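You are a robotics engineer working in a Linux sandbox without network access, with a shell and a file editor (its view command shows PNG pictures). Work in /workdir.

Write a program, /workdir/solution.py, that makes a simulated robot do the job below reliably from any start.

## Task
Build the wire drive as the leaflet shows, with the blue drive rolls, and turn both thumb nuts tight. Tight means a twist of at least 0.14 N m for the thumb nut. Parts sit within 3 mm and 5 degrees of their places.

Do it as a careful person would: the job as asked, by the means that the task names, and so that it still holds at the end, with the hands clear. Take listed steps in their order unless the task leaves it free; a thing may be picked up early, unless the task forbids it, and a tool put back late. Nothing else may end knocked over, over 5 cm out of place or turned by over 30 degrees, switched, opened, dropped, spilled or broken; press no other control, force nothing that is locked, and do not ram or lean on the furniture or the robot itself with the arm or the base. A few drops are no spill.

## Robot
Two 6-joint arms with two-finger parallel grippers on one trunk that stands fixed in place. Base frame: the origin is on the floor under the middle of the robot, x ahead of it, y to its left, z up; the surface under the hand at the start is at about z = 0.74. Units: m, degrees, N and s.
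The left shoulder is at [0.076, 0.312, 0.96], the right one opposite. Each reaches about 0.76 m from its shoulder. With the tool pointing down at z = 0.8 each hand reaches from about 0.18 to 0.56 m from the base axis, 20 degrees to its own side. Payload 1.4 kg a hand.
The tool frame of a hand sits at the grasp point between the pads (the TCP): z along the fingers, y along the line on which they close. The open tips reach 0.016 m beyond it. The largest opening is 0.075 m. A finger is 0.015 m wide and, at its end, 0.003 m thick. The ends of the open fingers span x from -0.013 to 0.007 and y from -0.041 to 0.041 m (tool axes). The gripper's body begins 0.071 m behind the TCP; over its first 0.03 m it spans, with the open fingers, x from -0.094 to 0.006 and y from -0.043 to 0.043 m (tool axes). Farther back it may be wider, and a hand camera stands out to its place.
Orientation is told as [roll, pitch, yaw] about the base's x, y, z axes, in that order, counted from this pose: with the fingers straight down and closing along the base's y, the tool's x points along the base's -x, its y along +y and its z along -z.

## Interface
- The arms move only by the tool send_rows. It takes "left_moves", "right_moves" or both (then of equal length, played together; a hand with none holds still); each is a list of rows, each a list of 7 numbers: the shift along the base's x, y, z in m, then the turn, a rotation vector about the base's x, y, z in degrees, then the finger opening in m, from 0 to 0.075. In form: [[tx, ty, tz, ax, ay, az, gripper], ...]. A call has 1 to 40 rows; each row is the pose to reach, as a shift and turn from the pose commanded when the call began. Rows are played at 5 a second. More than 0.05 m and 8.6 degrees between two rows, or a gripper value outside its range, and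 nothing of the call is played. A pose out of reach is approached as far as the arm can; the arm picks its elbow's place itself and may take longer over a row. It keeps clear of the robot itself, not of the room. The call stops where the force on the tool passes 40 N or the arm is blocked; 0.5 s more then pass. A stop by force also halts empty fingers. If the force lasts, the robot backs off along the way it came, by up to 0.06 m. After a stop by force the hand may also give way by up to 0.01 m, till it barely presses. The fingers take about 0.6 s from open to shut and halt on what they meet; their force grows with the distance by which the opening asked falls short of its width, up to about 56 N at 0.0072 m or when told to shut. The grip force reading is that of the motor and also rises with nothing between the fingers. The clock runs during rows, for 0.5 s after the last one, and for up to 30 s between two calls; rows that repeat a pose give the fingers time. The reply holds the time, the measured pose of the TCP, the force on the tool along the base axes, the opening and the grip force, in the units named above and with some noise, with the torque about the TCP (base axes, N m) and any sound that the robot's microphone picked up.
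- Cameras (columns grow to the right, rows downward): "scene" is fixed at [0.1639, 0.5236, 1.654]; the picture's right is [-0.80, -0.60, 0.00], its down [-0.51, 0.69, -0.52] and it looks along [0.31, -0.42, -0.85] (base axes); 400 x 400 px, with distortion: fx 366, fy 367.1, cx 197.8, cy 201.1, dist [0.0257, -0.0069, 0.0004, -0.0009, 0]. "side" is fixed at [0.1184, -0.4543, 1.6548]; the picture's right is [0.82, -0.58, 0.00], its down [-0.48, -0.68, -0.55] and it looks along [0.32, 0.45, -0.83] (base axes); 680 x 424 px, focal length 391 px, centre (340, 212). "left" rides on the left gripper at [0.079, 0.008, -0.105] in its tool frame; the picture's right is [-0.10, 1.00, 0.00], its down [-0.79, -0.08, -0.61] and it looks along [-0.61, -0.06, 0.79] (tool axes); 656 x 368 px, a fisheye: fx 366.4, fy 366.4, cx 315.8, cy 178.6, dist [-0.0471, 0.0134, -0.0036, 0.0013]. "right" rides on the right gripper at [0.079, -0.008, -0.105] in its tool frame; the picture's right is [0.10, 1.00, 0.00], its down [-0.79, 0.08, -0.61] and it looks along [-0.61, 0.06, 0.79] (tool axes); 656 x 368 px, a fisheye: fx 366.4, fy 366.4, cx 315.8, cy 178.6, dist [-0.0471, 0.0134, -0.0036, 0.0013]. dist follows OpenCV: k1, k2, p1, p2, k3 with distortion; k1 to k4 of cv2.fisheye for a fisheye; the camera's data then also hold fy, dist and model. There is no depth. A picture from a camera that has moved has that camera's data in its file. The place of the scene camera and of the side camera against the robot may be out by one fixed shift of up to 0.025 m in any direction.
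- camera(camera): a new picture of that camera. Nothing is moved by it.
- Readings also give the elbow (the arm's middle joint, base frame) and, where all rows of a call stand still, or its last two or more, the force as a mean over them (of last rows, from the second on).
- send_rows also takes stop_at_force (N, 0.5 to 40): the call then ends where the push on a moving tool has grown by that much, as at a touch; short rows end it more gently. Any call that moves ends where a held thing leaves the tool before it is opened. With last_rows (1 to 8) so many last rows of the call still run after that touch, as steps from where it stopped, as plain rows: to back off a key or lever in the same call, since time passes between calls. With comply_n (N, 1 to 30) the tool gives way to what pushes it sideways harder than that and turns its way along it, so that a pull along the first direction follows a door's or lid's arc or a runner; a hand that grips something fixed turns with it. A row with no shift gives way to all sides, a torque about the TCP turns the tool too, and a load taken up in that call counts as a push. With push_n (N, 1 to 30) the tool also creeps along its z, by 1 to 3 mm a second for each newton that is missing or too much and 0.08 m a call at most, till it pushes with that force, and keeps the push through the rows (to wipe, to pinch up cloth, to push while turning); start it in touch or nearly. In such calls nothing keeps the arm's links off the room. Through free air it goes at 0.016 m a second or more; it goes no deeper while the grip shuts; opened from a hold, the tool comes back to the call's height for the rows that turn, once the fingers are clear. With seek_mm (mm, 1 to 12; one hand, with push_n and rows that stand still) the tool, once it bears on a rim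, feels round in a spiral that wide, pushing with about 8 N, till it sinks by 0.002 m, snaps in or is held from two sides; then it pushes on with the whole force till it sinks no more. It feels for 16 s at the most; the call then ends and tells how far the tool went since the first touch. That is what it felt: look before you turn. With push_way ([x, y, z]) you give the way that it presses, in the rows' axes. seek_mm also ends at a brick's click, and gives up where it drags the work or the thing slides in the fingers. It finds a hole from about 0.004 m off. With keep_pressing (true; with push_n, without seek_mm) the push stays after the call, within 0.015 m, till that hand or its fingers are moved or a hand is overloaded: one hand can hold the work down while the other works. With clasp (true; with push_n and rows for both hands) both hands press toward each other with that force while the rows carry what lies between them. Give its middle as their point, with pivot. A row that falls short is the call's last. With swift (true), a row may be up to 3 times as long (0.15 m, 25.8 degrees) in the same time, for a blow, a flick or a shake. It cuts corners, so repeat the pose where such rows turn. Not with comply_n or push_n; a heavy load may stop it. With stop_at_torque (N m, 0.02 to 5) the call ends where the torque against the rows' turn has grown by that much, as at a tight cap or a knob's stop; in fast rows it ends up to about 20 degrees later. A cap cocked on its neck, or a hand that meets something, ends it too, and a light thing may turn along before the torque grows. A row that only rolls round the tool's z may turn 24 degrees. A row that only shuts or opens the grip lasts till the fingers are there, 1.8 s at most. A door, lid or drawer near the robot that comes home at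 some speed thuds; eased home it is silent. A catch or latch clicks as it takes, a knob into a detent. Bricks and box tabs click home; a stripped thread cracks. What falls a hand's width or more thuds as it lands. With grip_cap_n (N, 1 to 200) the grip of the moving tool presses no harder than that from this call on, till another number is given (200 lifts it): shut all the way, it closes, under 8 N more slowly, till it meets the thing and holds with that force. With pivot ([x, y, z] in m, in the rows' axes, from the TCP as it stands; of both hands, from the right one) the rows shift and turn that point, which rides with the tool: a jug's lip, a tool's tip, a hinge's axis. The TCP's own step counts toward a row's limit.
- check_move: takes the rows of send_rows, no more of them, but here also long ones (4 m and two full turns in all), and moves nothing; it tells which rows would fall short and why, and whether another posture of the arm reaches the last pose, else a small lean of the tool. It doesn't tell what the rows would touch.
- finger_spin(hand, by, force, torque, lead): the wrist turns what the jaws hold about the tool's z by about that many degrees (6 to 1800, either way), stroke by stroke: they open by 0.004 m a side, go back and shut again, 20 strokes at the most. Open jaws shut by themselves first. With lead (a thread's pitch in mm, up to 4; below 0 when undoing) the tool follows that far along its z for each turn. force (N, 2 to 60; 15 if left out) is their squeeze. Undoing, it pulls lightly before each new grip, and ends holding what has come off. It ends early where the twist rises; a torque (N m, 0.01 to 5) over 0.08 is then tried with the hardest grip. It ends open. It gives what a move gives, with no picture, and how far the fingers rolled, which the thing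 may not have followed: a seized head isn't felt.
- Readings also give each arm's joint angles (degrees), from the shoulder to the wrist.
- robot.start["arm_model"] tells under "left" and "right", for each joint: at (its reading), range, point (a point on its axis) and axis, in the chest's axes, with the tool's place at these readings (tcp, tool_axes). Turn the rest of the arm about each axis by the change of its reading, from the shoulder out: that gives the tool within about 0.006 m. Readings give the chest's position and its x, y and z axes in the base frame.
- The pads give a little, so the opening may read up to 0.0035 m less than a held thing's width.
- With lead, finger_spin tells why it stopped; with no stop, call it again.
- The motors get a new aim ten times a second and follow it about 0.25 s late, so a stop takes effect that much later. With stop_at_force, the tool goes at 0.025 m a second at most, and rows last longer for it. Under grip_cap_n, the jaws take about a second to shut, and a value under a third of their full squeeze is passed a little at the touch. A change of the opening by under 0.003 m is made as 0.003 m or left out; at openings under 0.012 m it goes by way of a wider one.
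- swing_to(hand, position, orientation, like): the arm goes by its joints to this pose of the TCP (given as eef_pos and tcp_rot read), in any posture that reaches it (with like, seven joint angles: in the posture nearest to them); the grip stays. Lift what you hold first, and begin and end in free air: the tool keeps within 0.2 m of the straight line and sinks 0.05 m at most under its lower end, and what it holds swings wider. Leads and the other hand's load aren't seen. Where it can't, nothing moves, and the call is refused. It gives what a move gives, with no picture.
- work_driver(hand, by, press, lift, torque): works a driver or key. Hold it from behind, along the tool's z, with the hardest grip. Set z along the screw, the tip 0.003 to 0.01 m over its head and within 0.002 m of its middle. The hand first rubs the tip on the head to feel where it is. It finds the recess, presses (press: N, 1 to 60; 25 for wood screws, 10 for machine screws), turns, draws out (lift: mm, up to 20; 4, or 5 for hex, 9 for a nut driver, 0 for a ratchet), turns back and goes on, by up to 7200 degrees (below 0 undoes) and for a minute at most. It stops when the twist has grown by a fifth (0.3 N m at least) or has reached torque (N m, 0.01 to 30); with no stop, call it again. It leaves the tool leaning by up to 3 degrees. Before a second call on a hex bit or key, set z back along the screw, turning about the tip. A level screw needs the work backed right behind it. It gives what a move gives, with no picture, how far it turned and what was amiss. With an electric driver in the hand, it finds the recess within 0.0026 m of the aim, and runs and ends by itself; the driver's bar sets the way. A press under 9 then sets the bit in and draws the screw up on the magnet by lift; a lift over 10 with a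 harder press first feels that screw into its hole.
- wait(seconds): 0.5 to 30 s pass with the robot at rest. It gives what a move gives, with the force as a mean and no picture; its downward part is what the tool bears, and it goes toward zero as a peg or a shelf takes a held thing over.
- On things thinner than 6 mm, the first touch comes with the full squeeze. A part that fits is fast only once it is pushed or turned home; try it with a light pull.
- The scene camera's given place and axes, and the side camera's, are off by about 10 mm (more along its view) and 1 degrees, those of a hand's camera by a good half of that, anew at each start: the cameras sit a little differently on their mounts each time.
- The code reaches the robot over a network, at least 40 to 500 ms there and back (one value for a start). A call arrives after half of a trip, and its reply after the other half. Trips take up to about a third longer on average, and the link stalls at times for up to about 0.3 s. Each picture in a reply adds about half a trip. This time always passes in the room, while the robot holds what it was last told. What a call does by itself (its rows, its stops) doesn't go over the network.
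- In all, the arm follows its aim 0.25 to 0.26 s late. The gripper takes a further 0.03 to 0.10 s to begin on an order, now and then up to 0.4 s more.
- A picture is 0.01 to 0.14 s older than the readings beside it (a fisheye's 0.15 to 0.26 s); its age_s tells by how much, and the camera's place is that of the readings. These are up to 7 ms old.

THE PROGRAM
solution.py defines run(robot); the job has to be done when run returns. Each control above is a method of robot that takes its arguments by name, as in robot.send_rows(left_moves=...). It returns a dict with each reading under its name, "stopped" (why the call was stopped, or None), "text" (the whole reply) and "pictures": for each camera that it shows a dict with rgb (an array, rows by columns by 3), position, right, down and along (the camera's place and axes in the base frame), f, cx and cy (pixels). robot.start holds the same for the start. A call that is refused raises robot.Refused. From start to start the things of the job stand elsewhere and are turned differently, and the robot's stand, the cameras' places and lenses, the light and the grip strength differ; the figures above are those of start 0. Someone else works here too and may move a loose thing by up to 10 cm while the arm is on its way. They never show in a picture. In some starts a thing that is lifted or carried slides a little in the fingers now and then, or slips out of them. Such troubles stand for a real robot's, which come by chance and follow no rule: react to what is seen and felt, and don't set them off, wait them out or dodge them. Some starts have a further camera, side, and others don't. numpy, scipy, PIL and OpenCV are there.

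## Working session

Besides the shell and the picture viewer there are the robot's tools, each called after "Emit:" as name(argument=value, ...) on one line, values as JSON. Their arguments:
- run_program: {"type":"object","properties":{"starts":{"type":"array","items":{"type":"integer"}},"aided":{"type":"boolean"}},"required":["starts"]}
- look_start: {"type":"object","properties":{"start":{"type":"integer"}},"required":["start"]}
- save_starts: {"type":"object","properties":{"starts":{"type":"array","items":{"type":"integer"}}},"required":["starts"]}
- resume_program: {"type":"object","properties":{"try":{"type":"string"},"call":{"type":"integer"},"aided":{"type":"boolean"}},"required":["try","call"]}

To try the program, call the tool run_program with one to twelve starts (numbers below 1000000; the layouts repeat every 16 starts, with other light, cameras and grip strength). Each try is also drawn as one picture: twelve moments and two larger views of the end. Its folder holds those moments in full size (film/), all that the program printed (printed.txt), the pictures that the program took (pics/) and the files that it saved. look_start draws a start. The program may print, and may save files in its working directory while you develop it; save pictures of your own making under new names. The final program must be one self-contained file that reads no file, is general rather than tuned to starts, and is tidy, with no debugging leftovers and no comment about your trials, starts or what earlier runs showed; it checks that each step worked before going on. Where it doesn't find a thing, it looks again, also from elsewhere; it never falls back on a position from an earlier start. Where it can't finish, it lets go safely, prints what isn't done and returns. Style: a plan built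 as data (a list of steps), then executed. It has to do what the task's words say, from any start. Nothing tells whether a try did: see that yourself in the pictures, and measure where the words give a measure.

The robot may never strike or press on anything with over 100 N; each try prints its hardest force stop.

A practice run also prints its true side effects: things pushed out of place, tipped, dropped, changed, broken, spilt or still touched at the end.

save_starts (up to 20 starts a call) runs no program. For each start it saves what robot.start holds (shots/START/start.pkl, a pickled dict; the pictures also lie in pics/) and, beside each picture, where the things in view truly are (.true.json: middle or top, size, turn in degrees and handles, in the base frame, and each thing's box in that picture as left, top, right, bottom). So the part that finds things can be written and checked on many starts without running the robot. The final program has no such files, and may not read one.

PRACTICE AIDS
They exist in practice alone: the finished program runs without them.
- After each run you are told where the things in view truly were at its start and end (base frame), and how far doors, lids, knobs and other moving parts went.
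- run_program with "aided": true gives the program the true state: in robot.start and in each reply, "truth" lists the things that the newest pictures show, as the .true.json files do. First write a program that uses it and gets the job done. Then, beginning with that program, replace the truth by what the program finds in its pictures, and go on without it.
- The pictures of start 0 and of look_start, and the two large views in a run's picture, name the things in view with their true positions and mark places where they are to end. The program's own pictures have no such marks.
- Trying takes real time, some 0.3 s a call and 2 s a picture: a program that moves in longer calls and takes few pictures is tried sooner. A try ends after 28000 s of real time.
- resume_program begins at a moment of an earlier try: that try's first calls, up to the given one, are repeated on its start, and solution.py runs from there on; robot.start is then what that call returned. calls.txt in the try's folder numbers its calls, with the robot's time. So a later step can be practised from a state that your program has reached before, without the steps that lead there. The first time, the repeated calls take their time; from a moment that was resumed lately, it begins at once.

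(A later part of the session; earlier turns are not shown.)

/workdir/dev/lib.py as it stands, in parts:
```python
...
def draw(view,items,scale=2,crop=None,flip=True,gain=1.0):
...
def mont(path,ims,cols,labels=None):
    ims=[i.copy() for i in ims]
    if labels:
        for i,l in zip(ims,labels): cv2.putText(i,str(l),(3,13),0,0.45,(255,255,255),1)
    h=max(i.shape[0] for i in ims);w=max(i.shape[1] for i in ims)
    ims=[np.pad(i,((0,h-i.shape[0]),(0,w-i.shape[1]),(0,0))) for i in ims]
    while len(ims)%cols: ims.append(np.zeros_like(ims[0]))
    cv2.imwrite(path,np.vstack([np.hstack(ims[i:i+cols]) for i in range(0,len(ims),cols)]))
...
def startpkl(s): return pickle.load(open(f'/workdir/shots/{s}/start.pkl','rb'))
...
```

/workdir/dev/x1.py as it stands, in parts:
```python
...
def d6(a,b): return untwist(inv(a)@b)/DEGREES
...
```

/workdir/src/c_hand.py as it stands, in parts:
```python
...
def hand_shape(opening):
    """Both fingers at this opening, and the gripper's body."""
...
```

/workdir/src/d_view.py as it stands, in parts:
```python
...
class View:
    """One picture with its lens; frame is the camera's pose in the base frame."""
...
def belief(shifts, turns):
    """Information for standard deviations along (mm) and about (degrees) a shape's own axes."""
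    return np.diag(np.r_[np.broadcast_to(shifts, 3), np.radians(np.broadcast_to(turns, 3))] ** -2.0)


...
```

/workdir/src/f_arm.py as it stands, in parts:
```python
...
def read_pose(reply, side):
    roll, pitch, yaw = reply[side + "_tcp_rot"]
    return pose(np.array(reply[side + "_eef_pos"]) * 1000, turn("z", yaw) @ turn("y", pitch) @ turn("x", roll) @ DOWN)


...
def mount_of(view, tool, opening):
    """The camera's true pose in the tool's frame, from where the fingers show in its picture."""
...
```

```bash
cd /workdir; cat src/j_job.py dev/x2.py dev/x3.py
```

```text
# ---------------------------------------------------------------- the plan

class Step:
    """A part, its seat on the plate, and how high over the seat it first meets its pin or pocket."""

    def __init__(self, label, kind, seat, entry, swing=0.0):
        self.label, self.kind, self.seat, self.entry, self.swing = label, kind, seat, entry, swing


PLAN = [
    Step("small gear", SMALL_GEAR, shift(*SMALL_PIN, 0), 14.5),
    Step("left large gear", LARGE_GEAR, shift(*STUDS[0], 0), 28.1),
    Step("right large gear", LARGE_GEAR, shift(*STUDS[1], 0), 28.1),
    Step("left blue roll", BLUE_ROLL, shift(*STUDS[0], 8.3), 11.7),
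    Step("right blue roll", BLUE_ROLL, shift(*STUDS[1], 8.3), 11.7),
    Step("left thumb nut", NUT, shift(*STUDS[0], 20.3), 7.8),
    Step("right thumb nut", NUT, shift(*STUDS[1], 20.3), 7.8),
    Step("middle guide", MIDDLE_GUIDE, shift(*MIDDLE_POCKET, -6.5), 6.5),
    Step("inlet guide", INLET_GUIDE, shift(*INLET_POCKET, -6.5), 6.5),
    Step("left pressure arm", LEFT_ARM, shift(*ARM_PINS[0], 0), 28.9, -5.0),
    Step("right pressure arm", RIGHT_ARM, shift(*ARM_PINS[1], 0), 28.9, 5.0),
    Step("left tensioner", TENSIONER, shift(*SIDE_PINS[0], 0), 21.0),
    Step("right tensioner", TENSIONER, shift(*SIDE_PINS[1], 0), 21.0),
]


# ---------------------------------------------------------------- doing the job

def raised(place, height):
    return pose((*place[:2, 3], max(height, place[2, 3])), place)


def zigzag(count, size=1.3):
    return np.r_[size * (-1.0) ** np.arange(count - 4), 0.9, -0.7, 0, 0]


def squared(kind, held):
    """The thing's pose in the tool once the pads have centred and squared it, and how well that is known."""
    closing = math.degrees(math.atan2(-held[1, 0], held[1, 1]))
    contact = pose((*kind.hold, kind.floors[0] + 3), turn("z", 90 * round(closing / 90) if kind.flat else closing))
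    now = held @ contact
    now = pose(now[:3, 3] * (1, 0, 1), rot(cross(now[:3, 1], np.array([0, 1.0, 0]))) @ now[:3, :3])
    axes = contact[:3, :3].T
    change = np.block([[axes, axes @ cross(contact[:3, 3], np.eye(3))], [np.zeros((3, 3)), axes]])
    return now @ inv(contact), change.T @ belief((1.2, 0.4, 1.2), (0.6, 0.8, 0.3 if kind.flat else 5)) @ change


class Job:
    def __init__(self, bench):
        self.bench = bench
        self.arm = self.kind = self.held = None

    def note(self, *things):
        pass

    def use(self, arm):
        for other in self.bench.arms:
            if other is not arm and norm(other.aim[:3, 3] - other.home[:3, 3]) > 30:
                other.go(raised(other.aim, TRAVEL_HEIGHT + 20), other.home)
        self.arm = arm

    def travel(self, tool, opening=None, settle=False):
        """Up, across and down to the pose."""
        arm, bench = self.arm, self.bench
        hanging = TIP if self.held is None else (arm.aim[2, 3] - (arm.aim @ self.held)[2, 3])
        height = bench.plate[2, 3] + max([29] + [t.place[2, 3] + t.kind.height for t in bench.fitted]) + 18 + hanging
        (arm.settle if settle else arm.go)(raised(arm.aim, height), raised(tool, height), tool, opening=opening)

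    def spot(self, thing, reach):
        """Looks at the thing and takes its place from the picture."""
        view, kind = self.arm.look(), thing.kind
        yaws = np.arange(4) * kind.period / 4 if kind.round and kind.period else (0,)
        others = self.bench.solids(thing)
        if reach:
            found = search(view, kind.shape, [thing.place @ turn("z", a) for a in yaws], reach, belief((6, 6, 2), (0.3, 0.3, 8)), others)
        else:
            found = fit([view], kind.shape, thing.place, belief((1.5, 1.5, 1), (0.3, 0.3, 2)), others)
        self.note("spot", view, found, thing, reach)
        if found.score < 0.25:
            raise Trouble("the %s is not where it was seen" % kind.name)
        old, thing.place = thing.place, upright(found.place)
        return turn("z", heading(old) - heading(thing.place)) if kind.round else np.eye(4)

    def take(self, thing, arm, grip, width):
        self.use(arm)
        kind = thing.kind
        above = shift(z=kind.height + 12 - apply(grip, (7, 0, TIP))[2])
        self.travel(above @ thing.place @ grip, opening=width + 14)
        spin = self.spot(thing, 30)
        arm.settle(above @ thing.place @ spin @ grip, thing.place @ spin @ grip, step=12)
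        for _ in range(3):
            spin = self.spot(thing, 0) @ spin
            tool = thing.place @ spin @ grip
            miss = apply(inv(tool), arm.tool[:3, 3])
            self.note("at grasp", miss)
            if np.all(np.abs(miss) < (1.5, 2.0, 1.5)):
                break
            arm.settle(shift(z=5) @ tool, pose(tool[:3, 3] + 0.5 * (arm.aim - arm.tool)[:3, 3], tool), step=3)
        arm.grip(0)
        self.note("closed", arm.opening, width)
        self.kind = kind
        self.held, self.firmness = squared(kind, inv(arm.tool) @ thing.place)
        self.expected = self.held
        self.bench.loose.remove(thing)
        return spin

    def sight(self):
        """Looks at the held thing and the plate; returns the plate's place as it shows from here."""
        view, bench, shape = self.arm.look(), self.bench, self.kind.shape
        held = fit([view], shape, view.tool @ self.held, self.firmness, bench.assembly(), view.tool @ self.expected)
        plate = fit([view], PLATE, bench.plate, belief(1.5, 0.3), bench.assembly()[1:] + [(shape, held.place)])
        self.note("sight", view, held, plate)
        self.held = inv(view.tool) @ held.place
        return plate.place

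    def feel(self, goal, entry, aside):
        """Lands the thing a little short of its pin or pocket and slides it over it. Returns its height over the goal."""
        arm, tool = self.arm, goal @ inv(self.held)
        frame = turn("z", bearing(arm, tool[:3, 3]))[:3, :3]
        arm.settle(pose(frame @ (-2, aside, entry + 6)) @ tool, step=6)
        start = frame.T @ ((arm.tool @ self.held) - goal)[:3, 3]
        path = [(-2, z) for z in (4, 2.5, 1, -0.5, -2, -3.5, -5, -6.5)] + [(r, -7) for r in (-1, 0, 1, 0, -1.5, -3, -4.5, -3, -1.5)]
        path += [(0, -9)] + [(0, -11)] * 4
        wiggle = np.sin(np.arange(len(path)) * 1.1) * np.r_[np.zeros(6), np.full(len(path) - 10, 2.0 * self.kind.flat), np.zeros(4)]
        arm.play([pose(frame @ (r, aside, entry + z)) @ goal @ turn("z", a) @ inv(self.held) for (r, z), a in zip(path, wiggle)], zigzag(len(path)))
        end = frame.T @ ((arm.tool @ self.held) - goal)[:3, 3]
        self.note("feel", aside, entry, start, end, arm.force)
        return end[2]

    def lower(self, goal, depth):
        arm = self.arm
        rows = arm.way(shift(z=-depth) @ goal @ inv(self.held), step=2.5)
        arm.play(rows + rows[-1:] * 6, zigzag(len(rows) + 6))
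        end = untwist(inv(goal) @ arm.tool @ self.held) / DEGREES
        self.note("lower", end, arm.force)
        return end[2]

    def insert(self, step, seat):
        arm, plate = self.arm, self.bench.plate
        clear = max(step.entry, 28.1 - seat[2, 3] if step.kind is BLUE_ROLL else 0)
        self.travel(shift(z=clear + 16) @ plate @ seat @ inv(self.held))
        plate = self.sight()
        for aside in (0, 0, 1, -1, 0, 2, -2):
            arm.go(shift(z=clear + 8) @ plate @ seat @ inv(self.held), step=6)
            plate = self.sight()
            if self.feel(plate @ seat, step.entry, aside) < step.entry - 4:
                break
        else:
            raise Trouble("the %s did not go in" % step.label)
        self.lower(plate @ seat, 7)
        if step.swing:
            seat = seat @ turn("z", -step.swing)
            self.lower(plate @ seat @ turn("z", -step.swing / 2), 3)
        return seat

    def screw(self, step, seat, width):
        arm, plate = self.arm, self.bench.plate
        self.travel(shift(z=step.entry + 16) @ plate @ seat @ inv(self.held))
        plate = self.sight()

        def at(height, yaw):
            return shift(z=height) @ plate @ seat @ turn("z", yaw) @ inv(self.held)

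        def state():
            return untwist(inv(plate @ seat) @ arm.tool @ self.held) / DEGREES

        def stroke(height, end, size, **options):
            yaw = state()[5]
            yaws = np.linspace(yaw, end, math.ceil(abs(end - yaw) / size) + 1)[1:]
            return arm.play([arm.aim] + [at(height, a) for a in np.r_[yaws, [end] * 3]], (1.5, -1.1, 0), **options)

        yaws = [a for a in range(-150, 151, 5) if strain(arm, at(0, a)) < 0.9]
        low, high = max(min(yaws), -150), min(max(yaws), 150)
        middle = (low + high) / 2
        low, high = max(low, middle - 80), min(high, middle + 80)
        first = float(np.clip(0, low + 35, high))
        for aside in (0, 0, 1, -1, 0):
            arm.go(at(step.entry + 8, first), step=6)
            plate = self.sight()
            self.feel(plate @ seat @ turn("z", first), step.entry, aside)
            arm.play([at(-2, first - a) for a in (5, 10, 15, 20, 25, 30, 35, 35)] + [at(z, first - 35) for z in (3, 8, 13, 17, 17, 17, 17)], zigzag(15))
            self.note("pull", state(), low, high)
            if state()[2] < step.entry + 3.5:
                break
        else:
            raise Trouble("the thread did not take the %s" % step.label)
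        arm.go(at(step.entry, first - 35), step=4)
        turned = 35
        for _ in range(30):
            stroke(-1, high, 18, opening=width + 9, swift=True)
            stroke(-2, low, 16 if turned < 1750 else 7.5, opening=0, grip_cap_n=20, stop_at_torque=0.15, swift=turned < 1750)
            turned += high - state()[5]
            self.note("turned", turned, state())
            if "torque" in (arm.reply["stopped"] or "") and turned > 1500:
                break
        stroke(-1, middle + 25, 18, opening=width + 9, swift=True)
        arm.grip(0, grip_cap_n=200)
        for yaw in middle + 25 - np.arange(4, 60, 4):
            arm.play([at(-2, yaw)] * 2)
            lag = state()[5] - yaw
            self.note("tight", lag, arm.reply[arm.side + "_moment"])
            if lag > 2.8 and arm.reply[arm.side + "_moment"][2] > 0.33:
                break
        return seat

    def release(self, width):
        arm = self.arm
        arm.go(arm.tool)
        arm.grip(width + 7)
        self.kind = self.held = None
        arm.go(shift(z=15) @ arm.aim, shift(z=35) @ arm.aim, step=8)

    def check(self, step, seat):
        bench = self.bench
        view = self.arm.look()
        plate = fit([view], PLATE, bench.plate, belief(1.5, 0.3), bench.assembly()[1:] + [(step.kind.shape, bench.plate @ seat)])
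        found = fit([view], step.kind.shape, plate.place @ seat, belief((1, 1, 3), (1, 1, 5)), bench.assembly(plate.place))
        self.note("check", view, found, plate, step, seat)
        bench.fitted.append(Thing(step.kind, seat))

    def fetch(self, step):
        bench = self.bench
        seat = step.seat @ turn("z", step.swing)
        choices = [(way, thing) for thing in bench.loose if thing.kind is step.kind
                   for way in bench.carries(thing, bench.plate @ seat)[:1]]
        if not choices:
            raise Trouble("no way to bring the %s" % step.label)
        (cost, arm, grip, width, goal), thing = min(choices, key=lambda c: c[0][0])
        self.note("plan", step.label, arm.side, cost, round(180 - lean(grip)), width)
        spin = self.take(thing, arm, grip, width)
        return inv(bench.plate) @ goal @ inv(spin), width
from x1 import *
import io
def layout(): return int(os.getcwd().split('start')[-1].split('_')[0])%16
def fmt(x): return ('%.2f'%x) if isinstance(x,(float,np.floating)) else str(x)
def note(self,tag,*a):
    B=self.bench;T='[%d %.0fs]'%(CALLS[0],self.arm.reply['time_s'] if self.arm else 0)
    if tag=='spot':
        v,f,th,reach=a;print(T,'spot',th.kind.name,reach,fmt(f.score),d6(th.place,f.place));snap(v,[(th.kind.shape,f.place)],'spot')
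    elif tag=='sight':
        v,h,p=a;print(T,'sight held',fmt(h.score),d6(v.tool@self.held,h.place),'plate',fmt(p.score),d6(B.plate,p.place));snap(v,[(self.kind.shape,h.place)]+B.assembly(p.place),'sight')
    elif tag=='check':
        v,f,p,st,seat=a;print(T,'CHECK',st.label,fmt(f.score),d6(p.place@seat,f.place),'plate',fmt(p.score));snap(v,[(st.kind.shape,f.place)]+B.assembly(p.place),'check')
    else: print(T,tag,*map(fmt,a))
Job.note=note
CALLS=[0]
class Counting:
    def __init__(s,r): s._r=r
    def __getattr__(s,n):
        x=getattr(s._r,n)
        if n in('start','Refused'): return x
        def f(**k):
            CALLS[0]+=1;o=x(**k)
            if o.get('stopped') or any(w in o['text'] for w in ('out of reach','ound','click','thud','crack')): print('   !!',CALLS[0],n,o.get('stopped'),[l for l in o['text'].split('\n') if not l.startswith(('left_','right_','chest','time'))])
            return o
        return f
import lib as _lib
def _named(): return {n:o for n,o in vars(_lib).items() if isinstance(o,(Kind,Shape))}
def save(job,tag):
    ids={id(o):n for n,o in _named().items()}
    class P(pickle.Pickler):
        def persistent_id(s,o): return 'robot' if isinstance(o,Counting) else ids.get(id(o))
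    for a in job.bench.arms: a.reply={k:v for k,v in a.reply.items() if k!='pictures'}
    with open('ck_%s.pkl'%tag,'wb') as f: P(f).dump((job,CALLS[0]))
    print('== checkpoint',tag,'call',CALLS[0])
def load(path,robot):
    nm=_named()
    class U(pickle.Unpickler):
        def persistent_load(s,n): return robot if n=='robot' else nm[n]
    job,CALLS[0]=U(open(path,'rb')).load();return job
def calibrate_all(robot):
    arms=[Arm(robot,n,robot.start) for n in ('left','right')];B=Bench(arms)
    for guess in plate_guesses([View(robot.start['pictures']['scene'])]):
        arm=min(arms,key=lambda a:norm(guess[:2,3]-a.chain.base[:2]));yaw=bearing(arm,guess[:3,3]);r=norm(guess[:2,3]-arm.chain.base[:2])
        tilt=np.clip(math.degrees(math.atan2(r-200,290))-27,0,35)
        arm.go(pose(apply(pose(arm.chain.base,turn('z',yaw)),(280,0,990)),pointing(yaw,tilt)))
        v=arm.look();f=search(v,PLATE,[nearer(v,guess,k)@turn('z',a+b) for a in (0,180) for b in (-8,0,8) for k in (0.9,1,1.1)],70,belief(30,6),count=6)
        f=fit([v],PLATE,f.place,belief(30,6))
        print('first',f.score,f.place[:3,3],heading(f.place),lean(f.place))
        if f.score>0.3: break
    B.add_sight(v,f)
    for arm in sorted(arms,key=lambda a:a is not arm):
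        c=B.plate[:3,3];y=bearing(arm,c)
        cands=[viewpoint(c,y+dy,tilt,dist) for dy in range(-75,76,15) for tilt in (0,10,20,30,38) for dist in (230,260,300)]
        cands=[T for T in cands if strain(arm,T)<0.85 and T[2,3]>865];done=[]
        if not cands: continue
        for i in range(5):
            T=max(cands,key=lambda T:min(norm((arm.angles(T)-q)*(2,2,1,1,1,0.5)) for q in done)) if done else min(cands,key=lambda T:strain(arm,T)+abs(arm.angles(T)[5])/100-T[2,3]/200)
            done.append(arm.angles(T))
            arm.go(T);v=arm.look();f=search(v,PLATE,[B.plate],60,belief(10,3));print(arm.side,round(f.score,2),d6(B.plate,f.place),done[-1].round())
            if f.score>0.3: B.add_sight(v,f)
        print(arm.errors,B.plate[:3,3],heading(B.plate));arm.go(raised(arm.aim,900),arm.home)
    print('res',np.array([untwist(seen@inv(arm.true(ang,arm.errors))@B.plate)/DEGREES for arm,ang,seen,w in B.sights]).std(0))
    return B
from x2 import *
def find_plate(J,start):
    B=J.bench;views=[View(start['pictures']['scene'])]
    for guess in plate_guesses(views):
        arm=min(B.arms,key=lambda a:norm(guess[:2,3]-a.chain.base[:2]));r=norm(guess[:2,3]-arm.chain.base[:2])
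        J.use(arm)
        arm.go(arm.polar(bearing(arm,guess[:3,3]),280,990,np.clip(math.degrees(math.atan2(r-200,290))-27,0,35)))
        v=arm.look();f=search(v,PLATE,[nearer(v,guess,k)@turn('z',a+b) for a in (0,180) for b in (-8,0,8) for k in (0.9,1,1.1)],70,belief(30,6),count=6)
        f=fit([v],PLATE,f.place,belief(30,6));J.views.append(v)
        print('first',f.score,f.place[:3,3],heading(f.place),lean(f.place))
        if f.score>0.3: B.add_sight(v,f);return
def calibrate(J,arm):
    B=J.bench;c=B.plate[:3,3];y=bearing(arm,c)
    cands=[viewpoint(c,y+dy,tilt,dist) for dy in range(-75,76,15) for tilt in (0,10,20,30,38) for dist in (230,260,300)]
    cands=[T for T in cands if strain(arm,T)<0.8 and T[2,3]>875]
    if not cands: return
    J.use(arm);done=[min(cands,key=lambda T:strain(arm,T)+abs(arm.angles(T)[5])/100-T[2,3]/200)]
    for i in range(4): done.append(max(cands,key=lambda T:min(norm((arm.angles(T)-arm.angles(D))*(2,2,1,1,1,0.5)) for D in done)))
    for T in done[:1]+sorted(done[1:],key=lambda T:arm.angles(T)[5]):
        arm.go(T);v=arm.look();f=search(v,PLATE,[B.plate],60,belief(10,3));print(arm.side,round(f.score,2),d6(B.plate,f.place),arm.angles(T).round());J.views.append(v)
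        if f.score>0.3: B.add_sight(v,f)
    print(arm.errors,B.plate[:3,3],heading(B.plate))
def covered(B,view,tool,cells):
    eye=view.frame[:3,3];ok=view.inside(view.project(cells),15)&(norm(cells-eye,axis=1)<500)&(apply(inv(view.frame),cells)[:,2]>0)
    for s,p in [(hand_shape(75),tool)]+B.assembly():
        ok[ok]=~s.hides(apply(inv(p),eye),apply(inv(p),cells[ok]),4)
    return ok
def tour(J,arm,cells,seen,others):
    import copy
    B=J.bench;lens=copy.copy(J.views[0]);c=[]
    for a in [arm]+others:
        for b in range(-120,121,12):
            for r,z,t in ((290,990,-10),(330,990,3),(420,965,8)):
                T=a.polar(b,r,z,t)
                if -50<=b*a.outward<=100 and strain(a,T)<0.95 or abs(b)<=100 and r==290 and b*a.outward>=-20:
                    lens.frame=T@a.mount;c.append((a,T,covered(B,lens,T,cells)))
    out=[];seen=seen.copy()
    for i in range(12):
        a,T,m=max(c,key=lambda x:(x[2]*0.25**seen).sum())
        g=(m*0.25**seen).sum()/len(cells)
        if g<0.03: break
        seen=seen+m;out.append((a,T))
    return sorted([T for a,T in out if a is arm],key=lambda T:bearing(arm,T[:3,3])*arm.outward)
def startup(robot):
    J=Job(Bench([Arm(robot,n,robot.start) for n in ('left','right')]));J.views=[];B=J.bench
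    find_plate(J,robot.start)
    cells=apply(B.plate,[(x,y,TABLE+10) for x in range(-460,461,20) for y in range(-220,281,20)])
    r=np.min([norm(cells[:,:2]-a.chain.base[:2],axis=1) for a in B.arms],0);cells=cells[(r<720)&(r>170)]
    arms=sorted(B.arms,key=lambda a:a is not J.arm)
    for i,arm in enumerate(arms):
        calibrate(J,arm)
        seen=sum(covered(B,v,v.tool,cells)*1 for v in J.views)
        for T in tour(J,arm,cells,seen,arms[i+1:]):
            J.use(arm);arm.go(T);J.views.append(arm.look());print('survey',arm.side,T[:3,3],arm.angles(T).round())
    seen=sum(covered(B,v,v.tool,cells)*1 for v in J.views);print('cover',np.bincount(seen)/len(seen),arm.reply['time_s'])
    print('res',np.array([untwist(s@inv(a.true(ang,a.errors))@B.plate)/DEGREES for a,ang,s,w in B.sights]).std(0))
    for v in J.views:
        v.tool=v.arm.true(v.angles,v.arm.errors);v.frame=v.tool@v.arm.mount;v.covers=[(v.covers[0][0],v.tool)];v._tensor=v._maps=None
    return J
```

```bash
cd /workdir; cat dev/lib.py dev/t_plan.py dev/x1.py dev/mont.py; cat runs/025_start35/out.txt; ls shots runs/025_start35
```

```text
import glob,os,json,sys,pickle,time
_src=sorted(glob.glob('/workdir/src/*.py'))
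for _f in _src: exec(compile(open(_f).read(),_f,'exec'))
np.set_printoptions(precision=2,suppress=True,linewidth=170)
def loadpic(path):
    p=json.load(open(path+'.json'));p['rgb']=cv2.imread(path+'.png')[:,:,::-1].copy();return p
def loadview(path): return View(loadpic(path))
def draw(view,items,scale=2,crop=None,flip=True,gain=1.0):
    im=cv2.resize(np.clip(view.rgb[:,:,::-1]*float(gain),0,255).astype('uint8'),None,fx=scale,fy=scale,interpolation=cv2.INTER_CUBIC)
    cols=[(0,255,255),(255,0,255),(255,255,0),(0,0,255),(0,255,0)];allp=[]
    for i,(s,T) in enumerate(items):
        _,px,_,_=outline(view,s,T,[x for j,x in enumerate(items) if j!=i]);allp.append(px)
        for u,v in (px+0.5)*scale-0.5: 
            im[int(round(v)),int(round(u))]=cols[i%5]
            if scale>2: im[int(round(v)):int(round(v))+2,int(round(u)):int(round(u))+2]=cols[i%5]
    if crop:
        c=view.project(apply(items[0][1],items[0][0].centre))*scale;w,h=crop[0]*scale,crop[1]*scale
        im=cv2.getRectSubPix(im,(int(w),int(h)),(float(round(c[0]))+0.5,float(round(c[1]))+0.5))
    return im[::-1,::-1].copy() if flip and view.fisheye else im
def mont(path,ims,cols,labels=None):
    ims=[i.copy() for i in ims]
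    if labels:
        for i,l in zip(ims,labels): cv2.putText(i,str(l),(3,13),0,0.45,(255,255,255),1)
    h=max(i.shape[0] for i in ims);w=max(i.shape[1] for i in ims)
    ims=[np.pad(i,((0,h-i.shape[0]),(0,w-i.shape[1]),(0,0))) for i in ims]
    while len(ims)%cols: ims.append(np.zeros_like(ims[0]))
    cv2.imwrite(path,np.vstack([np.hstack(ims[i:i+cols]) for i in range(0,len(ims),cols)]))
def calibrate(make,P,free,obs,sigmas=(1.5,1,1,0.8,0.8),prior=None,poseprior=None):
    """obs: list of [view,place,others]; each has its own 6-dof pose. Fits the free dimension parameters."""
    P=dict(P);P0=dict(P)
    for sigma in sigmas:
        cache={};n=len(free)
        def shapes(v):
            a=getattr(v,'arg',())
            if a not in cache: cache[a]=make(P,*a),[make({**P,k:P[k]+1e-3},*a) for k in free]
            return cache[a]
        H=np.eye(n)/9.0;g=-np.array([P[k]-P0[k] for k in free])/9.0;keep=[]
        for k,w in (prior or {}).items(): i=free.index(k);H[i,i]+=w;g[i]-=w*(P[k]-P0[k])
        for o in obs:
            vs,T,others=o[:3];vs=vs if isinstance(vs,list) else [vs]
            A=np.zeros((6+n,6+n));b=np.zeros(6+n)
            for v in vs:
                S,Sd=shapes(v);pts,px,nr,sc=outline(v,S,T,others)
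                if len(pts)<4: continue
                C=inv(v.frame)@T;eye=inv(C)[:3,3];allp,_=S.edges(eye)
                d={tuple(p):i for i,p in enumerate(allp)};idx=[d[tuple(p)] for p in pts]
                off,w=v.candidates(px,nr,math.ceil(2.5*sigma));w=w*np.exp(-off**2/2/sigma**2);tot=w.sum(1);miss=(w*off).sum(1)/(tot+1e-9)
                tr=tot/(tot+0.15)*np.minimum(sc*S.step,5)/(12*sigma**2);seen=apply(C,pts)
                sl=np.stack([((v.pixels(seen+0.01*C[:3,k])-px)*nr).sum(1) for k in range(3)],1)*100
                cols=[]
                for s in Sd:
                    e=s.edges(eye)[0]
                    cols.append(((e[idx]-pts)*sl).sum(1)*1e3 if len(e)==len(allp) else np.zeros(len(pts)))
                J=np.hstack([sl,cross(pts,sl),np.array(cols).T]);A+=(J.T*tr)@J;b+=J.T@(tr*miss)
            A[:6,:6]+=belief(20,10) if poseprior is None else poseprior
            if len(o)>3: b[:6]-=poseprior@untwist(inv(o[3])@T)
            K=np.linalg.solve(A[:6,:6],np.c_[A[:6,6:],b[:6]]);H+=A[6:,6:]-A[6:,:6]@K[:,:n];g+=b[6:]-A[6:,:6]@K[:,n];keep.append(K)
        d=np.linalg.solve(H,g)
        for k,x in zip(free,d): P[k]+=x
        for o,K in zip(obs,keep): o[1]=o[1]@twist(K[:,n]-K[:,:n]@d)
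    print(', '.join(f'{k}={P[k]:.2f}({s:.2f})' for k,s in zip(free,np.sqrt(np.diag(inv(H))))))
    return P
def rpy(e): return turn('z',e[2])@turn('y',e[1])@turn('x',e[0])@DOWN
def toolpose(o,n): return pose(np.array(o[n+'_eef_pos'])*1000,rpy(o[n+'_tcp_rot']))
def startpkl(s): return pickle.load(open(f'/workdir/shots/{s}/start.pkl','rb'))
def mount_old(pic,tool,opening=75.0):
    """true camera pose in the tool frame"""
    v=View(pic);v.frame=inv(tool)@v.given;S=hand_shape(opening);best=None
    for dz in (-14,-7,0,7,14):
        T=pose(v.frame[:3,2]*dz)
        for sc,a,b in best_slides(v,S,T,(),50,2):
            f=fit([v],S,pose(T[:3,3]+(v.rays(b)-v.rays(a))*110),belief(7,0.35),expected=np.eye(4),sigmas=(4,3,2,1.4,1,0.8))
            if best is None or f.score>best.score: best=f
    return v.frame,inv(best.place)@v.frame,best.score
from lib import *
class R: pass
KINDS={k.name:k for k in (SMALL_GEAR,LARGE_GEAR,NUT,MIDDLE_GUIDE,INLET_GUIDE,LEFT_ARM,RIGHT_ARM,TENSIONER)};KINDS['drive roll']=BLUE_ROLL
def truth_things(lst):
    out={}
    for t in lst:
        if t['name'] not in KINDS: continue
        k=KINDS[t['name']];s=k.shape.skin;c=(s.min(0)+s.max(0))/2
        if k is TENSIONER: c=np.array([0,29.2,12])
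        T=pose(np.array(t['centre'])*1000,turn('z',t['yaw']))@shift(-c[0],-c[1],0);T[2,3]=t['foot_top_z'][0]*1000
        out[(t['name'],tuple(t['centre']))]=Thing(k,T)
    return list(out.values())
def truth_of(s):
    L=truth_of0(s);R=[t for t in L if t.kind is BLUE_ROLL]
    for a in R:
        for b in R:
            if a is not b and abs(norm(a.place[:3,3]-b.place[:3,3])-106.07)<1.5 and abs(heading(a.place)-heading(b.place))<0.1: a.kind=YELLOW_ROLL
    for a in R:
        if a.kind is BLUE_ROLL and abs(wrap(heading(a.place),45))<0.01: a.kind=YELLOW_ROLL
    return L
def truth_of0(s):
    return truth_things(sum((json.load(open(f))['things'] for f in glob.glob(f'/workdir/shots/{s}/pics/*.true.json')),[]))
SEATS=[(SMALL_GEAR,shift(*SMALL_PIN,0))]+[(k,shift(*p,z)) for k,z in ((LARGE_GEAR,0),(BLUE_ROLL,8.3),(NUT,20.3)) for p in STUDS]+[(MIDDLE_GUIDE,shift(0,0,-6.5)),(INLET_GUIDE,shift(*INLET_POCKET,-6.5)),(LEFT_ARM,shift(*ARM_PINS[0],0)),(RIGHT_ARM,shift(*ARM_PINS[1],0))]+[(TENSIONER,shift(*p,0)) for p in SIDE_PINS]
if __name__=='__main__':
    P=pickle.load(open('dev/plates.pkl','rb'))
    for s in map(int,sys.argv[1:]):
        d=startpkl(s);B=Bench([Arm(None,n,d) for n in ('left','right')]);B.plate=upright(P[s]);B.plate[2,3]=790;B.loose=truth_of(s)
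        print('---',s,B.plate[:3,3],heading(B.plate))
        for k,seat in SEATS:
            t0=time.time();best=None
            for th in B.loose:
                if th.kind is k:
                    w=B.carries(th,B.plate@seat)
                    if w and (best is None or w[0][0]<best[0][0]): best=(w[0],th,len(w))
            if best:
                (c,a,g,wd,goal),th,n=best;print(k.name,th.place[:2,3],a.side,round(c,2),n,'tilt',round(180-lean(g)),wd,a.angles(th.place@g).round(),a.angles(goal@g).round(),round(time.time()-t0,1));B.loose.remove(th)
            else: print(k.name,'NONE',[t.place[:2,3] for t in B.loose if t.kind is k])
            B.fitted.append(Thing(k,seat))
from t_plan import *
N=[0]
def snap(view,items,tag,scale=2):
    N[0]+=1;cv2.imwrite('s%02d_%s.png'%(N[0],tag),draw(view,items,scale))
def d6(a,b): return untwist(inv(a)@b)/DEGREES
def calibrate_all(robot):
    arms=[Arm(robot,n,robot.start) for n in ('left','right')];B=Bench(arms)
    for guess in plate_guesses([View(robot.start['pictures']['scene'])]):
        arm=min(arms,key=lambda a:norm(guess[:2,3]-a.chain.base[:2]));yaw=bearing(arm,guess[:3,3]);r=norm(guess[:2,3]-arm.chain.base[:2])
        tilt=np.clip(math.degrees(math.atan2(r-200,290))-27,0,35)
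        arm.go(pose(apply(pose(arm.chain.base,turn('z',yaw)),(280,0,990)),pointing(yaw,tilt)))
        v=arm.look();f=search(v,PLATE,[guess@turn('z',a+b) for a in (0,180) for b in (-8,0,8)],70,belief(30,6),count=6)
        print('first',f.score,f.place[:3,3],heading(f.place),lean(f.place))
        if f.score>0.4: break
    B.add_sight(v,f)
    for arm in sorted(arms,key=lambda a:a is not arm):
        c=B.plate[:3,3];y=bearing(arm,c)
        for dy,tilt,dist in ((0,20,300),(-60,10,250),(-20,0,230),(60,15,250),(0,35,270)):
            T=viewpoint(c,y+dy,tilt,dist)
            if strain(arm,T)>=1: print('skip',dy,tilt);continue
            arm.go(T);v=arm.look();f=search(v,PLATE,[B.plate],60,belief(10,3));print(arm.side,dy,tilt,round(f.score,2),d6(B.plate,f.place),T[:3,3])
            if f.score>0.4: B.add_sight(v,f)
        print(arm.errors,B.plate[:3,3],heading(B.plate));arm.go(arm.home)
    for arm,ang,seen,w in B.sights: print(untwist(seen@inv(arm.true(ang,arm.errors))@B.plate)/DEGREES)
    return B
def up(T,z): return pose((*T[:2,3],max(z,T[2,3])),T)
def pick(B,thing,way):
    _,arm,grip,width,goal=way;k=thing.kind
    rise=k.height+14-apply(grip,(7,0,16))[2]
    T=shift(0,0,rise)@thing.place@grip
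    arm.settle(up(arm.aim,TRAVEL_HEIGHT),up(T,TRAVEL_HEIGHT),T,opening=75)
    v=arm.look();others=B.solids(thing);yaws=np.arange(0,k.period,k.period/4) if k.round and k.period else (0,)
    f=search(v,k.shape,[thing.place@turn('z',a) for a in yaws],30,belief((6,6,2),(0.3,0.3,8)),others)
    print('seen',k.name,round(f.score,2),d6(thing.place,f.place));snap(v,[(k.shape,f.place)],'pre')
    if k.round: grip=turn('z',heading(thing.place)-heading(f.place))@grip;goal=goal@turn('z',heading(f.place)-heading(thing.place))
    P=upright(f.place);G=P@grip
    arm.settle(shift(0,0,rise)@G,G,opening=width+14,step=12)
    print('at grasp',d6(G,arm.tool))
    v=arm.look();f2=fit([v],k.shape,P,belief(1.0,(0.3,0.3,2)),others);print('again',round(f2.score,2),d6(P,f2.place));snap(v,[(k.shape,f2.place)],'at')
    arm.grip(0);print('closed',arm.opening,arm.reply[arm.side+'_gripper_force'],d6(G,arm.tool))
    held=inv(arm.tool)@upright(f2.place);held[1,3]-=apply(held,(*k.hold,k.floors[0]))[1]
    B.loose.remove(thing)
    return held,goal
def hover(B,arm,k,held,goal,rise,tag='hov',extra=()):
    T=shift(0,0,rise)@goal@inv(held)
    arm.settle(*extra,T)
    v=arm.look();h=fit([v],k.shape,v.tool@held,belief((1.5,1.5,1.0),(1.0,1.0,3)),B.assembly())
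    p=fit([v],PLATE,B.plate,belief(1.5,0.3),B.assembly()[1:]+[(k.shape,h.place)])
    print(tag,'tool err',(arm.tool[:3,3]-T[:3,3]),'held',round(h.score,2),d6(v.tool@held,h.place),'sd',np.sqrt(np.diag(inv(h.information+belief(9,9))))/DEGREES,'plate',round(p.score,2),d6(B.plate,p.place))
    snap(v,[(k.shape,h.place)]+B.assembly(p.place),tag)
    return inv(v.tool)@h.place,p.place
def lower(arm,a,b,n,amp,tail=(0.9,-0.7,0,0)):
    rows=[between(a,b,(i+1)/n) for i in range(n)]+[b]*len(tail)
    return arm.play(rows,np.r_[amp*(-1.0)**np.arange(n),tail])
def logged(f):
    def run(robot):
        import contextlib,traceback
        with open('out.txt','w',buffering=1) as o, contextlib.redirect_stdout(o):
            try: f(robot)
            except Exception: traceback.print_exc(file=o)
    return run
import sys,cv2,numpy as np
# usage: mont.py out cols scale rot files...
out,cols,sc,rot=sys.argv[1],int(sys.argv[2]),float(sys.argv[3]),int(sys.argv[4])
ims=[]
for f in sys.argv[5:]:
    im=cv2.imread(f)
    if rot: im=im[::-1,::-1].copy()
    im=cv2.resize(im,None,fx=sc,fy=sc,interpolation=cv2.INTER_CUBIC if sc>1 else cv2.INTER_AREA)
    cv2.putText(im,f.split('/')[-1][:-4],(4,14),0,0.45,(0,255,255),1);ims.append(im)
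h=max(i.shape[0] for i in ims);w=max(i.shape[1] for i in ims)
ims=[np.pad(i,((0,h-i.shape[0]),(0,w-i.shape[1]),(0,0))) for i in ims]
while len(ims)%cols: ims.append(np.zeros_like(ims[0]))
cv2.imwrite(out,np.vstack([np.hstack(ims[i:i+cols]) for i in range(0,len(ims),cols)]))
first 0.5300662589696145 [491.3   70.12 760.2 ] -88.31037044375948 4.905820611824299
left 0.53 [ 5.26  0.93  4.7  -0.13  0.15 -0.  ] [28. 24. 91. 50. 90.  0.]
left 0.58 [-3.49  0.11 -1.74  0.04 -0.32  0.2 ] [  4.  42.  72.  66.  53. -80.]
left 0.58 [ 0.46 -0.45  0.03  0.06 -0.16  0.09] [ 26.  57.  43.  79.  84. -45.]
left 0.57 [0.98 2.34 0.57 0.02 0.04 0.22] [ 28.   5. 129.  13.  91.   2.]
left 0.54 [-0.62 -2.32  1.2  -0.13 -0.22 -0.34] [ 52.  43.  71.  67. 129.  84.]
[ 0.    0.2  -0.53 -4.54 -1.04 -1.94 -0.7   0.16 -0.26 -0.19 -0.21  0.07] [524.12  43.77 787.04] -90.302131963034
survey left [470.82 387.32 965.  ] [-12.  37.  58.  82.  91.   2.]
survey left [324.93 417.95 990.  ] [-24.  23.  78.  95.  91.   2.]
right 0.62 [-24.67 -19.19  15.4    1.94   3.88   0.09] [37. 36. 70. 54. 90.  0.]
right 0.63 [-8.18 20.91 18.59  3.76  1.88 -0.25] [ 26.  66.  26.  76.  59. -70.]
right 0.53 [  7.56 -11.92 -22.36  -1.87  -1.86  -1.38] [ 39.  12. 120.   7.  88.   1.]
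right 0.59 [-17.36  -4.99  18.43   4.03   1.24   0.48] [ 57.  33.  85.  45. 120.  64.]
right 0.58 [15.95 -6.13  7.18  2.29  2.88 -0.73] [ 53.  70.  12.  87. 118.  77.]
[ -2.17   9.94 -11.45   5.47   0.45  -3.49  -5.82   0.03   1.27   0.45  -0.81  -0.14] [529.56  55.13 776.17] -89.71256509956483
Traceback (most recent call last):
  File "/workdir/dev/x1.py", line 59, in run
    try: f(robot)
         ~^^^^^^^
  File "solution.py", line 11, in run
    J=startup(robot);save(J,'s');pickle.dump((truth,start),open('truth.pkl','wb'));print('real',time.time()-t0,time.process_time())
  File "/workdir/dev/x3.py", line 54, in startup
    J.use(arm);arm.go(T);J.views.append(arm.look());print('survey',arm.side,T[:3,3],arm.angles(T).round())
               ~~~~~~^^^
  File "/workdir/src/f_arm.py", line 123, in go
    if not self.play(self.way(*goals, step=step) + [goals[-1]], opening=opening):
           ~~~~~~~~~^^^^^^^^^^^^^^^^^^^^^^^^^^^^^^^^^^^^^^^^^^^^^^^^^^^^^^^^^^^^
  File "/workdir/src/f_arm.py", line 98, in play
    self.note(self.robot.send_rows(**{self.side + "_moves": rows}, **options))
              ~~~~~~~~~~~~~~~~~~~~^^^^^^^^^^^^^^^^^^^^^^^^^^^^^^^^^^^^^^^^^^^
  File "/workdir/dev/x2.py", line 22, in f
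    CALLS[0]+=1;o=x(**k)
                  ~^^^^^
Refused: row 1 steps farther than a row can; nothing moved
runs/025_start35:
calls.txt
film
film.png
out.txt
pics
printed.txt
solution.py

shots:
0
1
10
11
12
13
14
15
2
3
4
5
6
7
8
9
```

```bash
cd /workdir; ls runs/025_start35/pics | head -30; cat runs/025_start35/calls.txt | head -30; head -c 1500 runs/025_start35/pics/000_right.json
```

```text
000_left.json
000_left.png
000_right.json
000_right.png
000_scene.json
000_scene.png
000_side.json
000_side.png
004_left.json
004_left.png
006_left.json
006_left.png
009_left.json
009_left.png
011_left.json
011_left.png
014_left.json
014_left.png
016_left.json
016_left.png
019_left.json
019_left.png
021_left.json
021_left.png
025_right.json
025_right.png
027_right.json
027_right.png
030_right.json
030_right.png
1 4.5 s send_rows
2 6.6 s send_rows
3 6.8 s camera
4 9.6 s send_rows
5 9.7 s camera
6 13.1 s send_rows
7 13.3 s camera
8 15.9 s send_rows
9 16.1 s camera
10 19.3 s send_rows
11 19.4 s camera
12 22.9 s send_rows
13 23.1 s camera
14 26.8 s send_rows
15 27.0 s camera
16 28.8 s send_rows
17 29.0 s camera
18 30.7 s send_rows
19 34.5 s send_rows
20 34.7 s camera
21 38.0 s send_rows
22 38.3 s camera
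23 41.6 s send_rows
24 41.8 s camera
25 44.9 s send_rows
26 45.0 s camera
27 47.1 s send_rows
28 47.2 s camera
{"position": [0.1957, -0.446, 1.0911], "right": [-0.0941, 0.9955, -0.0069], "down": [0.7945, 0.0792, 0.6021], "along": [0.5999, 0.0512, -0.7984], "f": 366.4, "cx": 315.8, "cy": 178.6, "fy": 366.4, "dist": [-0.0471, 0.0134, -0.0036, 0.0013], "model": "fisheye", "age_s": 0.259}
```

Emit:
save_starts(starts=[35,32,33,34,36,37,38,39,40,41,42,43,44,45,46,47])

```text
shots/35: start.pkl, pics/000_scene.true.json, pics/000_right.true.json, pics/000_left.true.json, pics/000_side.true.json
shots/32: start.pkl, pics/000_scene.true.json, pics/000_right.true.json, pics/000_left.true.json, pics/000_side.true.json
shots/33: start.pkl, pics/000_scene.true.json, pics/000_right.true.json, pics/000_left.true.json, pics/000_side.true.json
shots/34: start.pkl, pics/000_scene.true.json, pics/000_right.true.json, pics/000_left.true.json, pics/000_side.true.json
shots/36: start.pkl, pics/000_scene.true.json, pics/000_right.true.json, pics/000_left.true.json, pics/000_side.true.json
shots/37: start.pkl, pics/000_scene.true.json, pics/000_right.true.json, pics/000_left.true.json, pics/000_side.true.json
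shots/38: start.pkl, pics/000_scene.true.json, pics/000_right.true.json, pics/000_left.true.json, pics/000_side.true.json
shots/39: start.pkl, pics/000_scene.true.json, pics/000_right.true.json, pics/000_left.true.json, pics/000_side.true.json
shots/40: start.pkl, pics/000_scene.true.json, pics/000_right.true.json, pics/000_left.true.json, pics/000_side.true.json
shots/41: start.pkl, pics/000_scene.true.json, pics/000_right.true.json, pics/000_left.true.json, pics/000_side.true.json
shots/42: start.pkl, pics/000_scene.true.json, pics/000_right.true.json, pics/000_left.true.json, pics/000_side.true.json
shots/43: start.pkl, pics/000_scene.true.json, pics/000_right.true.json, pics/000_left.true.json, pics/000_side.true.json
shots/44: start.pkl, pics/000_scene.true.json, pics/000_right.true.json, pics/000_left.true.json, pics/000_side.true.json
shots/45: start.pkl, pics/000_scene.true.json, pics/000_right.true.json, pics/000_left.true.json, pics/000_side.true.json
shots/46: start.pkl, pics/000_scene.true.json, pics/000_right.true.json, pics/000_left.true.json, pics/000_side.true.json
shots/47: start.pkl, pics/000_scene.true.json, pics/000_right.true.json, pics/000_left.true.json, pics/000_side.true.json
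```

```bash
cd /workdir; cat > dev/t_mount.py <<'E'
from x1 import *
ims=[];lab=[]
for s in map(int,sys.argv[1:]):
    d=startpkl(s)
    for n in ('left','right'):
        v=View(d['pictures'][n]);T=read_pose(d,n);m=mount_of(v,T,d[n+'_opening']*1000)
        g=inv(T)@v.given;v.frame=m;S=hand_shape(75);f=fit([v],S,np.eye(4),belief(1e-3,1e-3),sigmas=(0.8,))
        print(s,n,round(f.score,2),round(f.length),d6(g,m),m[:3,3])
        if s==35: ims.append(draw(v,[(S,np.eye(4))],2));lab.append(f'{s} {n}')
if ims: mont('v/a.png',ims,1,lab)
E
python dev/t_mount.py $(seq 32 47) 0 1 2 3 4 5 6 7
```

```text
32 left 0.61 1044 [-9.13  3.18  1.51 -0.12 -0.18  0.17] [  77.22   -1.11 -105.72]
32 right 0.74 1169 [ 1.59 -0.73 12.97 -0.34  0.13  0.54] [ 71.08  -6.67 -94.11]
33 left 0.73 1042 [-0.38 -3.51 -0.78  0.43 -0.07  0.14] [  81.91    6.95 -103.53]
33 right 0.65 1169 [-7.65 -0.53 13.85 -0.04  0.28 -0.09] [ 71.6  -13.39 -93.24]
34 left 0.7 1074 [ 1.03 -1.91  3.18  0.12 -0.26 -0.32] [  78.44    8.99 -101.09]
34 right 0.75 1195 [-1.77 -9.89 15.33  0.06 -0.35  0.24] [ 78.32 -10.2  -86.68]
35 left 0.63 959 [  2.18  -5.91 -14.55  -0.22   0.24  -0.52] [  90.23   10.68 -111.07]
35 right 0.72 1038 [ 1.74 -4.08 -0.86  0.17  0.29  0.26] [  84.37   -6.32 -102.85]
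36 left 0.68 1029 [-0.55  2.07 -0.58 -0.62  0.06  0.26] [  78.41    6.31 -106.94]
36 right 0.69 1014 [-2.81  3.21 -2.85 -0.06  0.16 -0.1 ] [  77.53   -9.06 -108.94]
37 left 0.61 1151 [ 0.56 -9.28 10.67  0.06 -0.15 -0.01] [ 80.08   8.9  -90.81]
37 right 0.66 1005 [ 1.97 -3.4  -5.35 -0.18  0.19 -0.31] [  85.27   -7.57 -106.97]
38 left 0.75 955 [  0.62  -2.68 -15.02   0.12   0.05  -0.34] [  88.28    8.72 -112.57]
38 right 0.59 1059 [-0.71 -1.79  1.06 -0.13 -0.46  0.27] [  79.4    -7.81 -102.66]
39 left 0.73 1057 [-1.03 -5.04  1.15 -0.08  0.01  0.06] [  83.06    7.04 -101.03]
39 right 0.71 1046 [ 3.3   3.38  0.86 -0.05 -0.22 -0.03] [  75.38   -4.13 -106.11]
40 left 0.62 1093 [ 1.78 -0.32  6.26 -0.05 -0.07 -0.45] [ 75.96   9.83 -99.96]
40 right 0.64 1079 [ 3.98 -6.04  2.85  0.08  0.25 -0.28] [ 81.58  -5.32 -99.11]
41 left 0.68 1045 [ 3.6  -8.67 -1.4   0.13  0.39 -0.18] [  85.67   12.12 -100.97]
41 right 0.57 1056 [-1.76 -4.6   1.53 -0.08 -0.47 -0.15] [  82.95  -10.11 -101.05]
42 left 0.67 1102 [-2.02 -9.33  5.41  0.53 -0.26 -0.1 ] [ 83.01   6.03 -95.26]
42 right 0.73 1076 [-3.07 -1.06  4.03 -0.25  0.26 -0.05] [  78.     -9.49 -101.05]
43 left 0.71 983 [ 1.16 -4.97 -8.17  0.01 -0.   -0.44] [  88.51   10.03 -108.29]
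43 right 0.58 1156 [-4.7  -2.24 11.27 -0.15 -0.2  -0.13] [ 72.58 -12.12 -94.32]
44 left 0.72 1071 [ 0.65 -1.49  3.6  -0.29  0.02 -0.01] [  78.83    8.07 -101.38]
44 right 0.75 991 [-2.32 -3.95 -7.89 -0.3   0.09  0.23] [  85.32  -10.51 -108.7 ]
45 left 0.69 1067 [ 4.46  0.1   3.22  0.62  0.44 -0.  ] [  76.63   12.54 -102.46]
45 right 0.68 1106 [-1.39  0.15  7.5   0.11  0.03  0.57] [ 74.5  -10.03 -99.07]
46 left 0.67 1093 [-6.27 -3.28  5.44 -0.05  0.15 -0.15] [ 79.12   2.14 -98.8 ]
46 right 0.68 1043 [ 4.98 -3.82 -1.18 -0.7  -0.18  0.6 ] [  82.91   -4.63 -103.27]
47 left 0.74 1084 [-1.76 -0.13  5.14 -0.59  0.01 -0.29] [  76.7     5.05 -101.03]
47 right 0.72 1083 [ 2.95 -1.64  4.18 -0.27  0.44  0.01] [  77.84   -3.95 -100.62]
0 left 0.58 1003 [ 0.36 -1.53 -5.03  0.14  0.46 -0.  ] [  83.91    7.87 -107.81]
0 right 0.68 1209 [-0.65 -3.84 16.29  0.76  0.51  0.29] [ 71.68  -6.68 -89.34]
1 left 0.73 1031 [ 3.45 -2.5  -1.74 -0.55  0.02 -0.44] [  82.29   11.07 -104.65]
1 right 0.72 946 [ -7.49   2.19 -11.67  -0.11   0.16  -0.21] [  83.25  -14.65 -115.41]
2 left 0.72 1059 [ 4.37 -6.28  1.01  0.41 -0.19 -0.27] [  82.64   12.45 -100.53]
2 right 0.53 1074 [-2.68 -1.04  3.86 -0.13  0.   -0.15] [  78.53  -10.68 -100.95]
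3 left 0.54 1048 [-8.24 -1.47  0.7   0.02  0.07  0.44] [  81.16   -0.66 -103.44]
3 right 0.69 977 [ 1.37 -2.95 -9.15 -0.27 -0.17  0.21] [  86.83   -5.99 -110.18]
4 left 0.7 1115 [ 4.3  -2.8   7.51  0.21  0.05 -0.27] [ 76.18  11.2  -97.13]
4 right 0.74 1174 [-1.27 -1.74 14.04  0.56  0.07  0.05] [ 72.21  -7.08 -92.83]
5 left 0.57 1021 [-5.04 -4.25 -3.51 -0.09 -0.03  0.39] [  85.54    2.41 -104.81]
5 right 0.51 1133 [ 0.    2.25 10.12 -0.56 -0.3  -0.35] [ 71.64  -5.7  -97.83]
6 left 0.69 1091 [-2.78 -0.51  6.1  -0.47  0.43  0.17] [  76.62    4.98 -100.21]
6 right 0.72 1058 [ 3.34 -5.85  0.36 -0.32 -0.26 -0.53] [  82.58   -5.28 -101.34]
7 left 0.71 1093 [-2.17 -3.9   5.56 -0.29 -0.49 -0.31] [ 79.92   6.04 -98.31]
7 right 0.64 1067 [ 2.05  2.92  2.96 -0.17 -0.1   0.78] [  74.     -5.7  -104.11]
```

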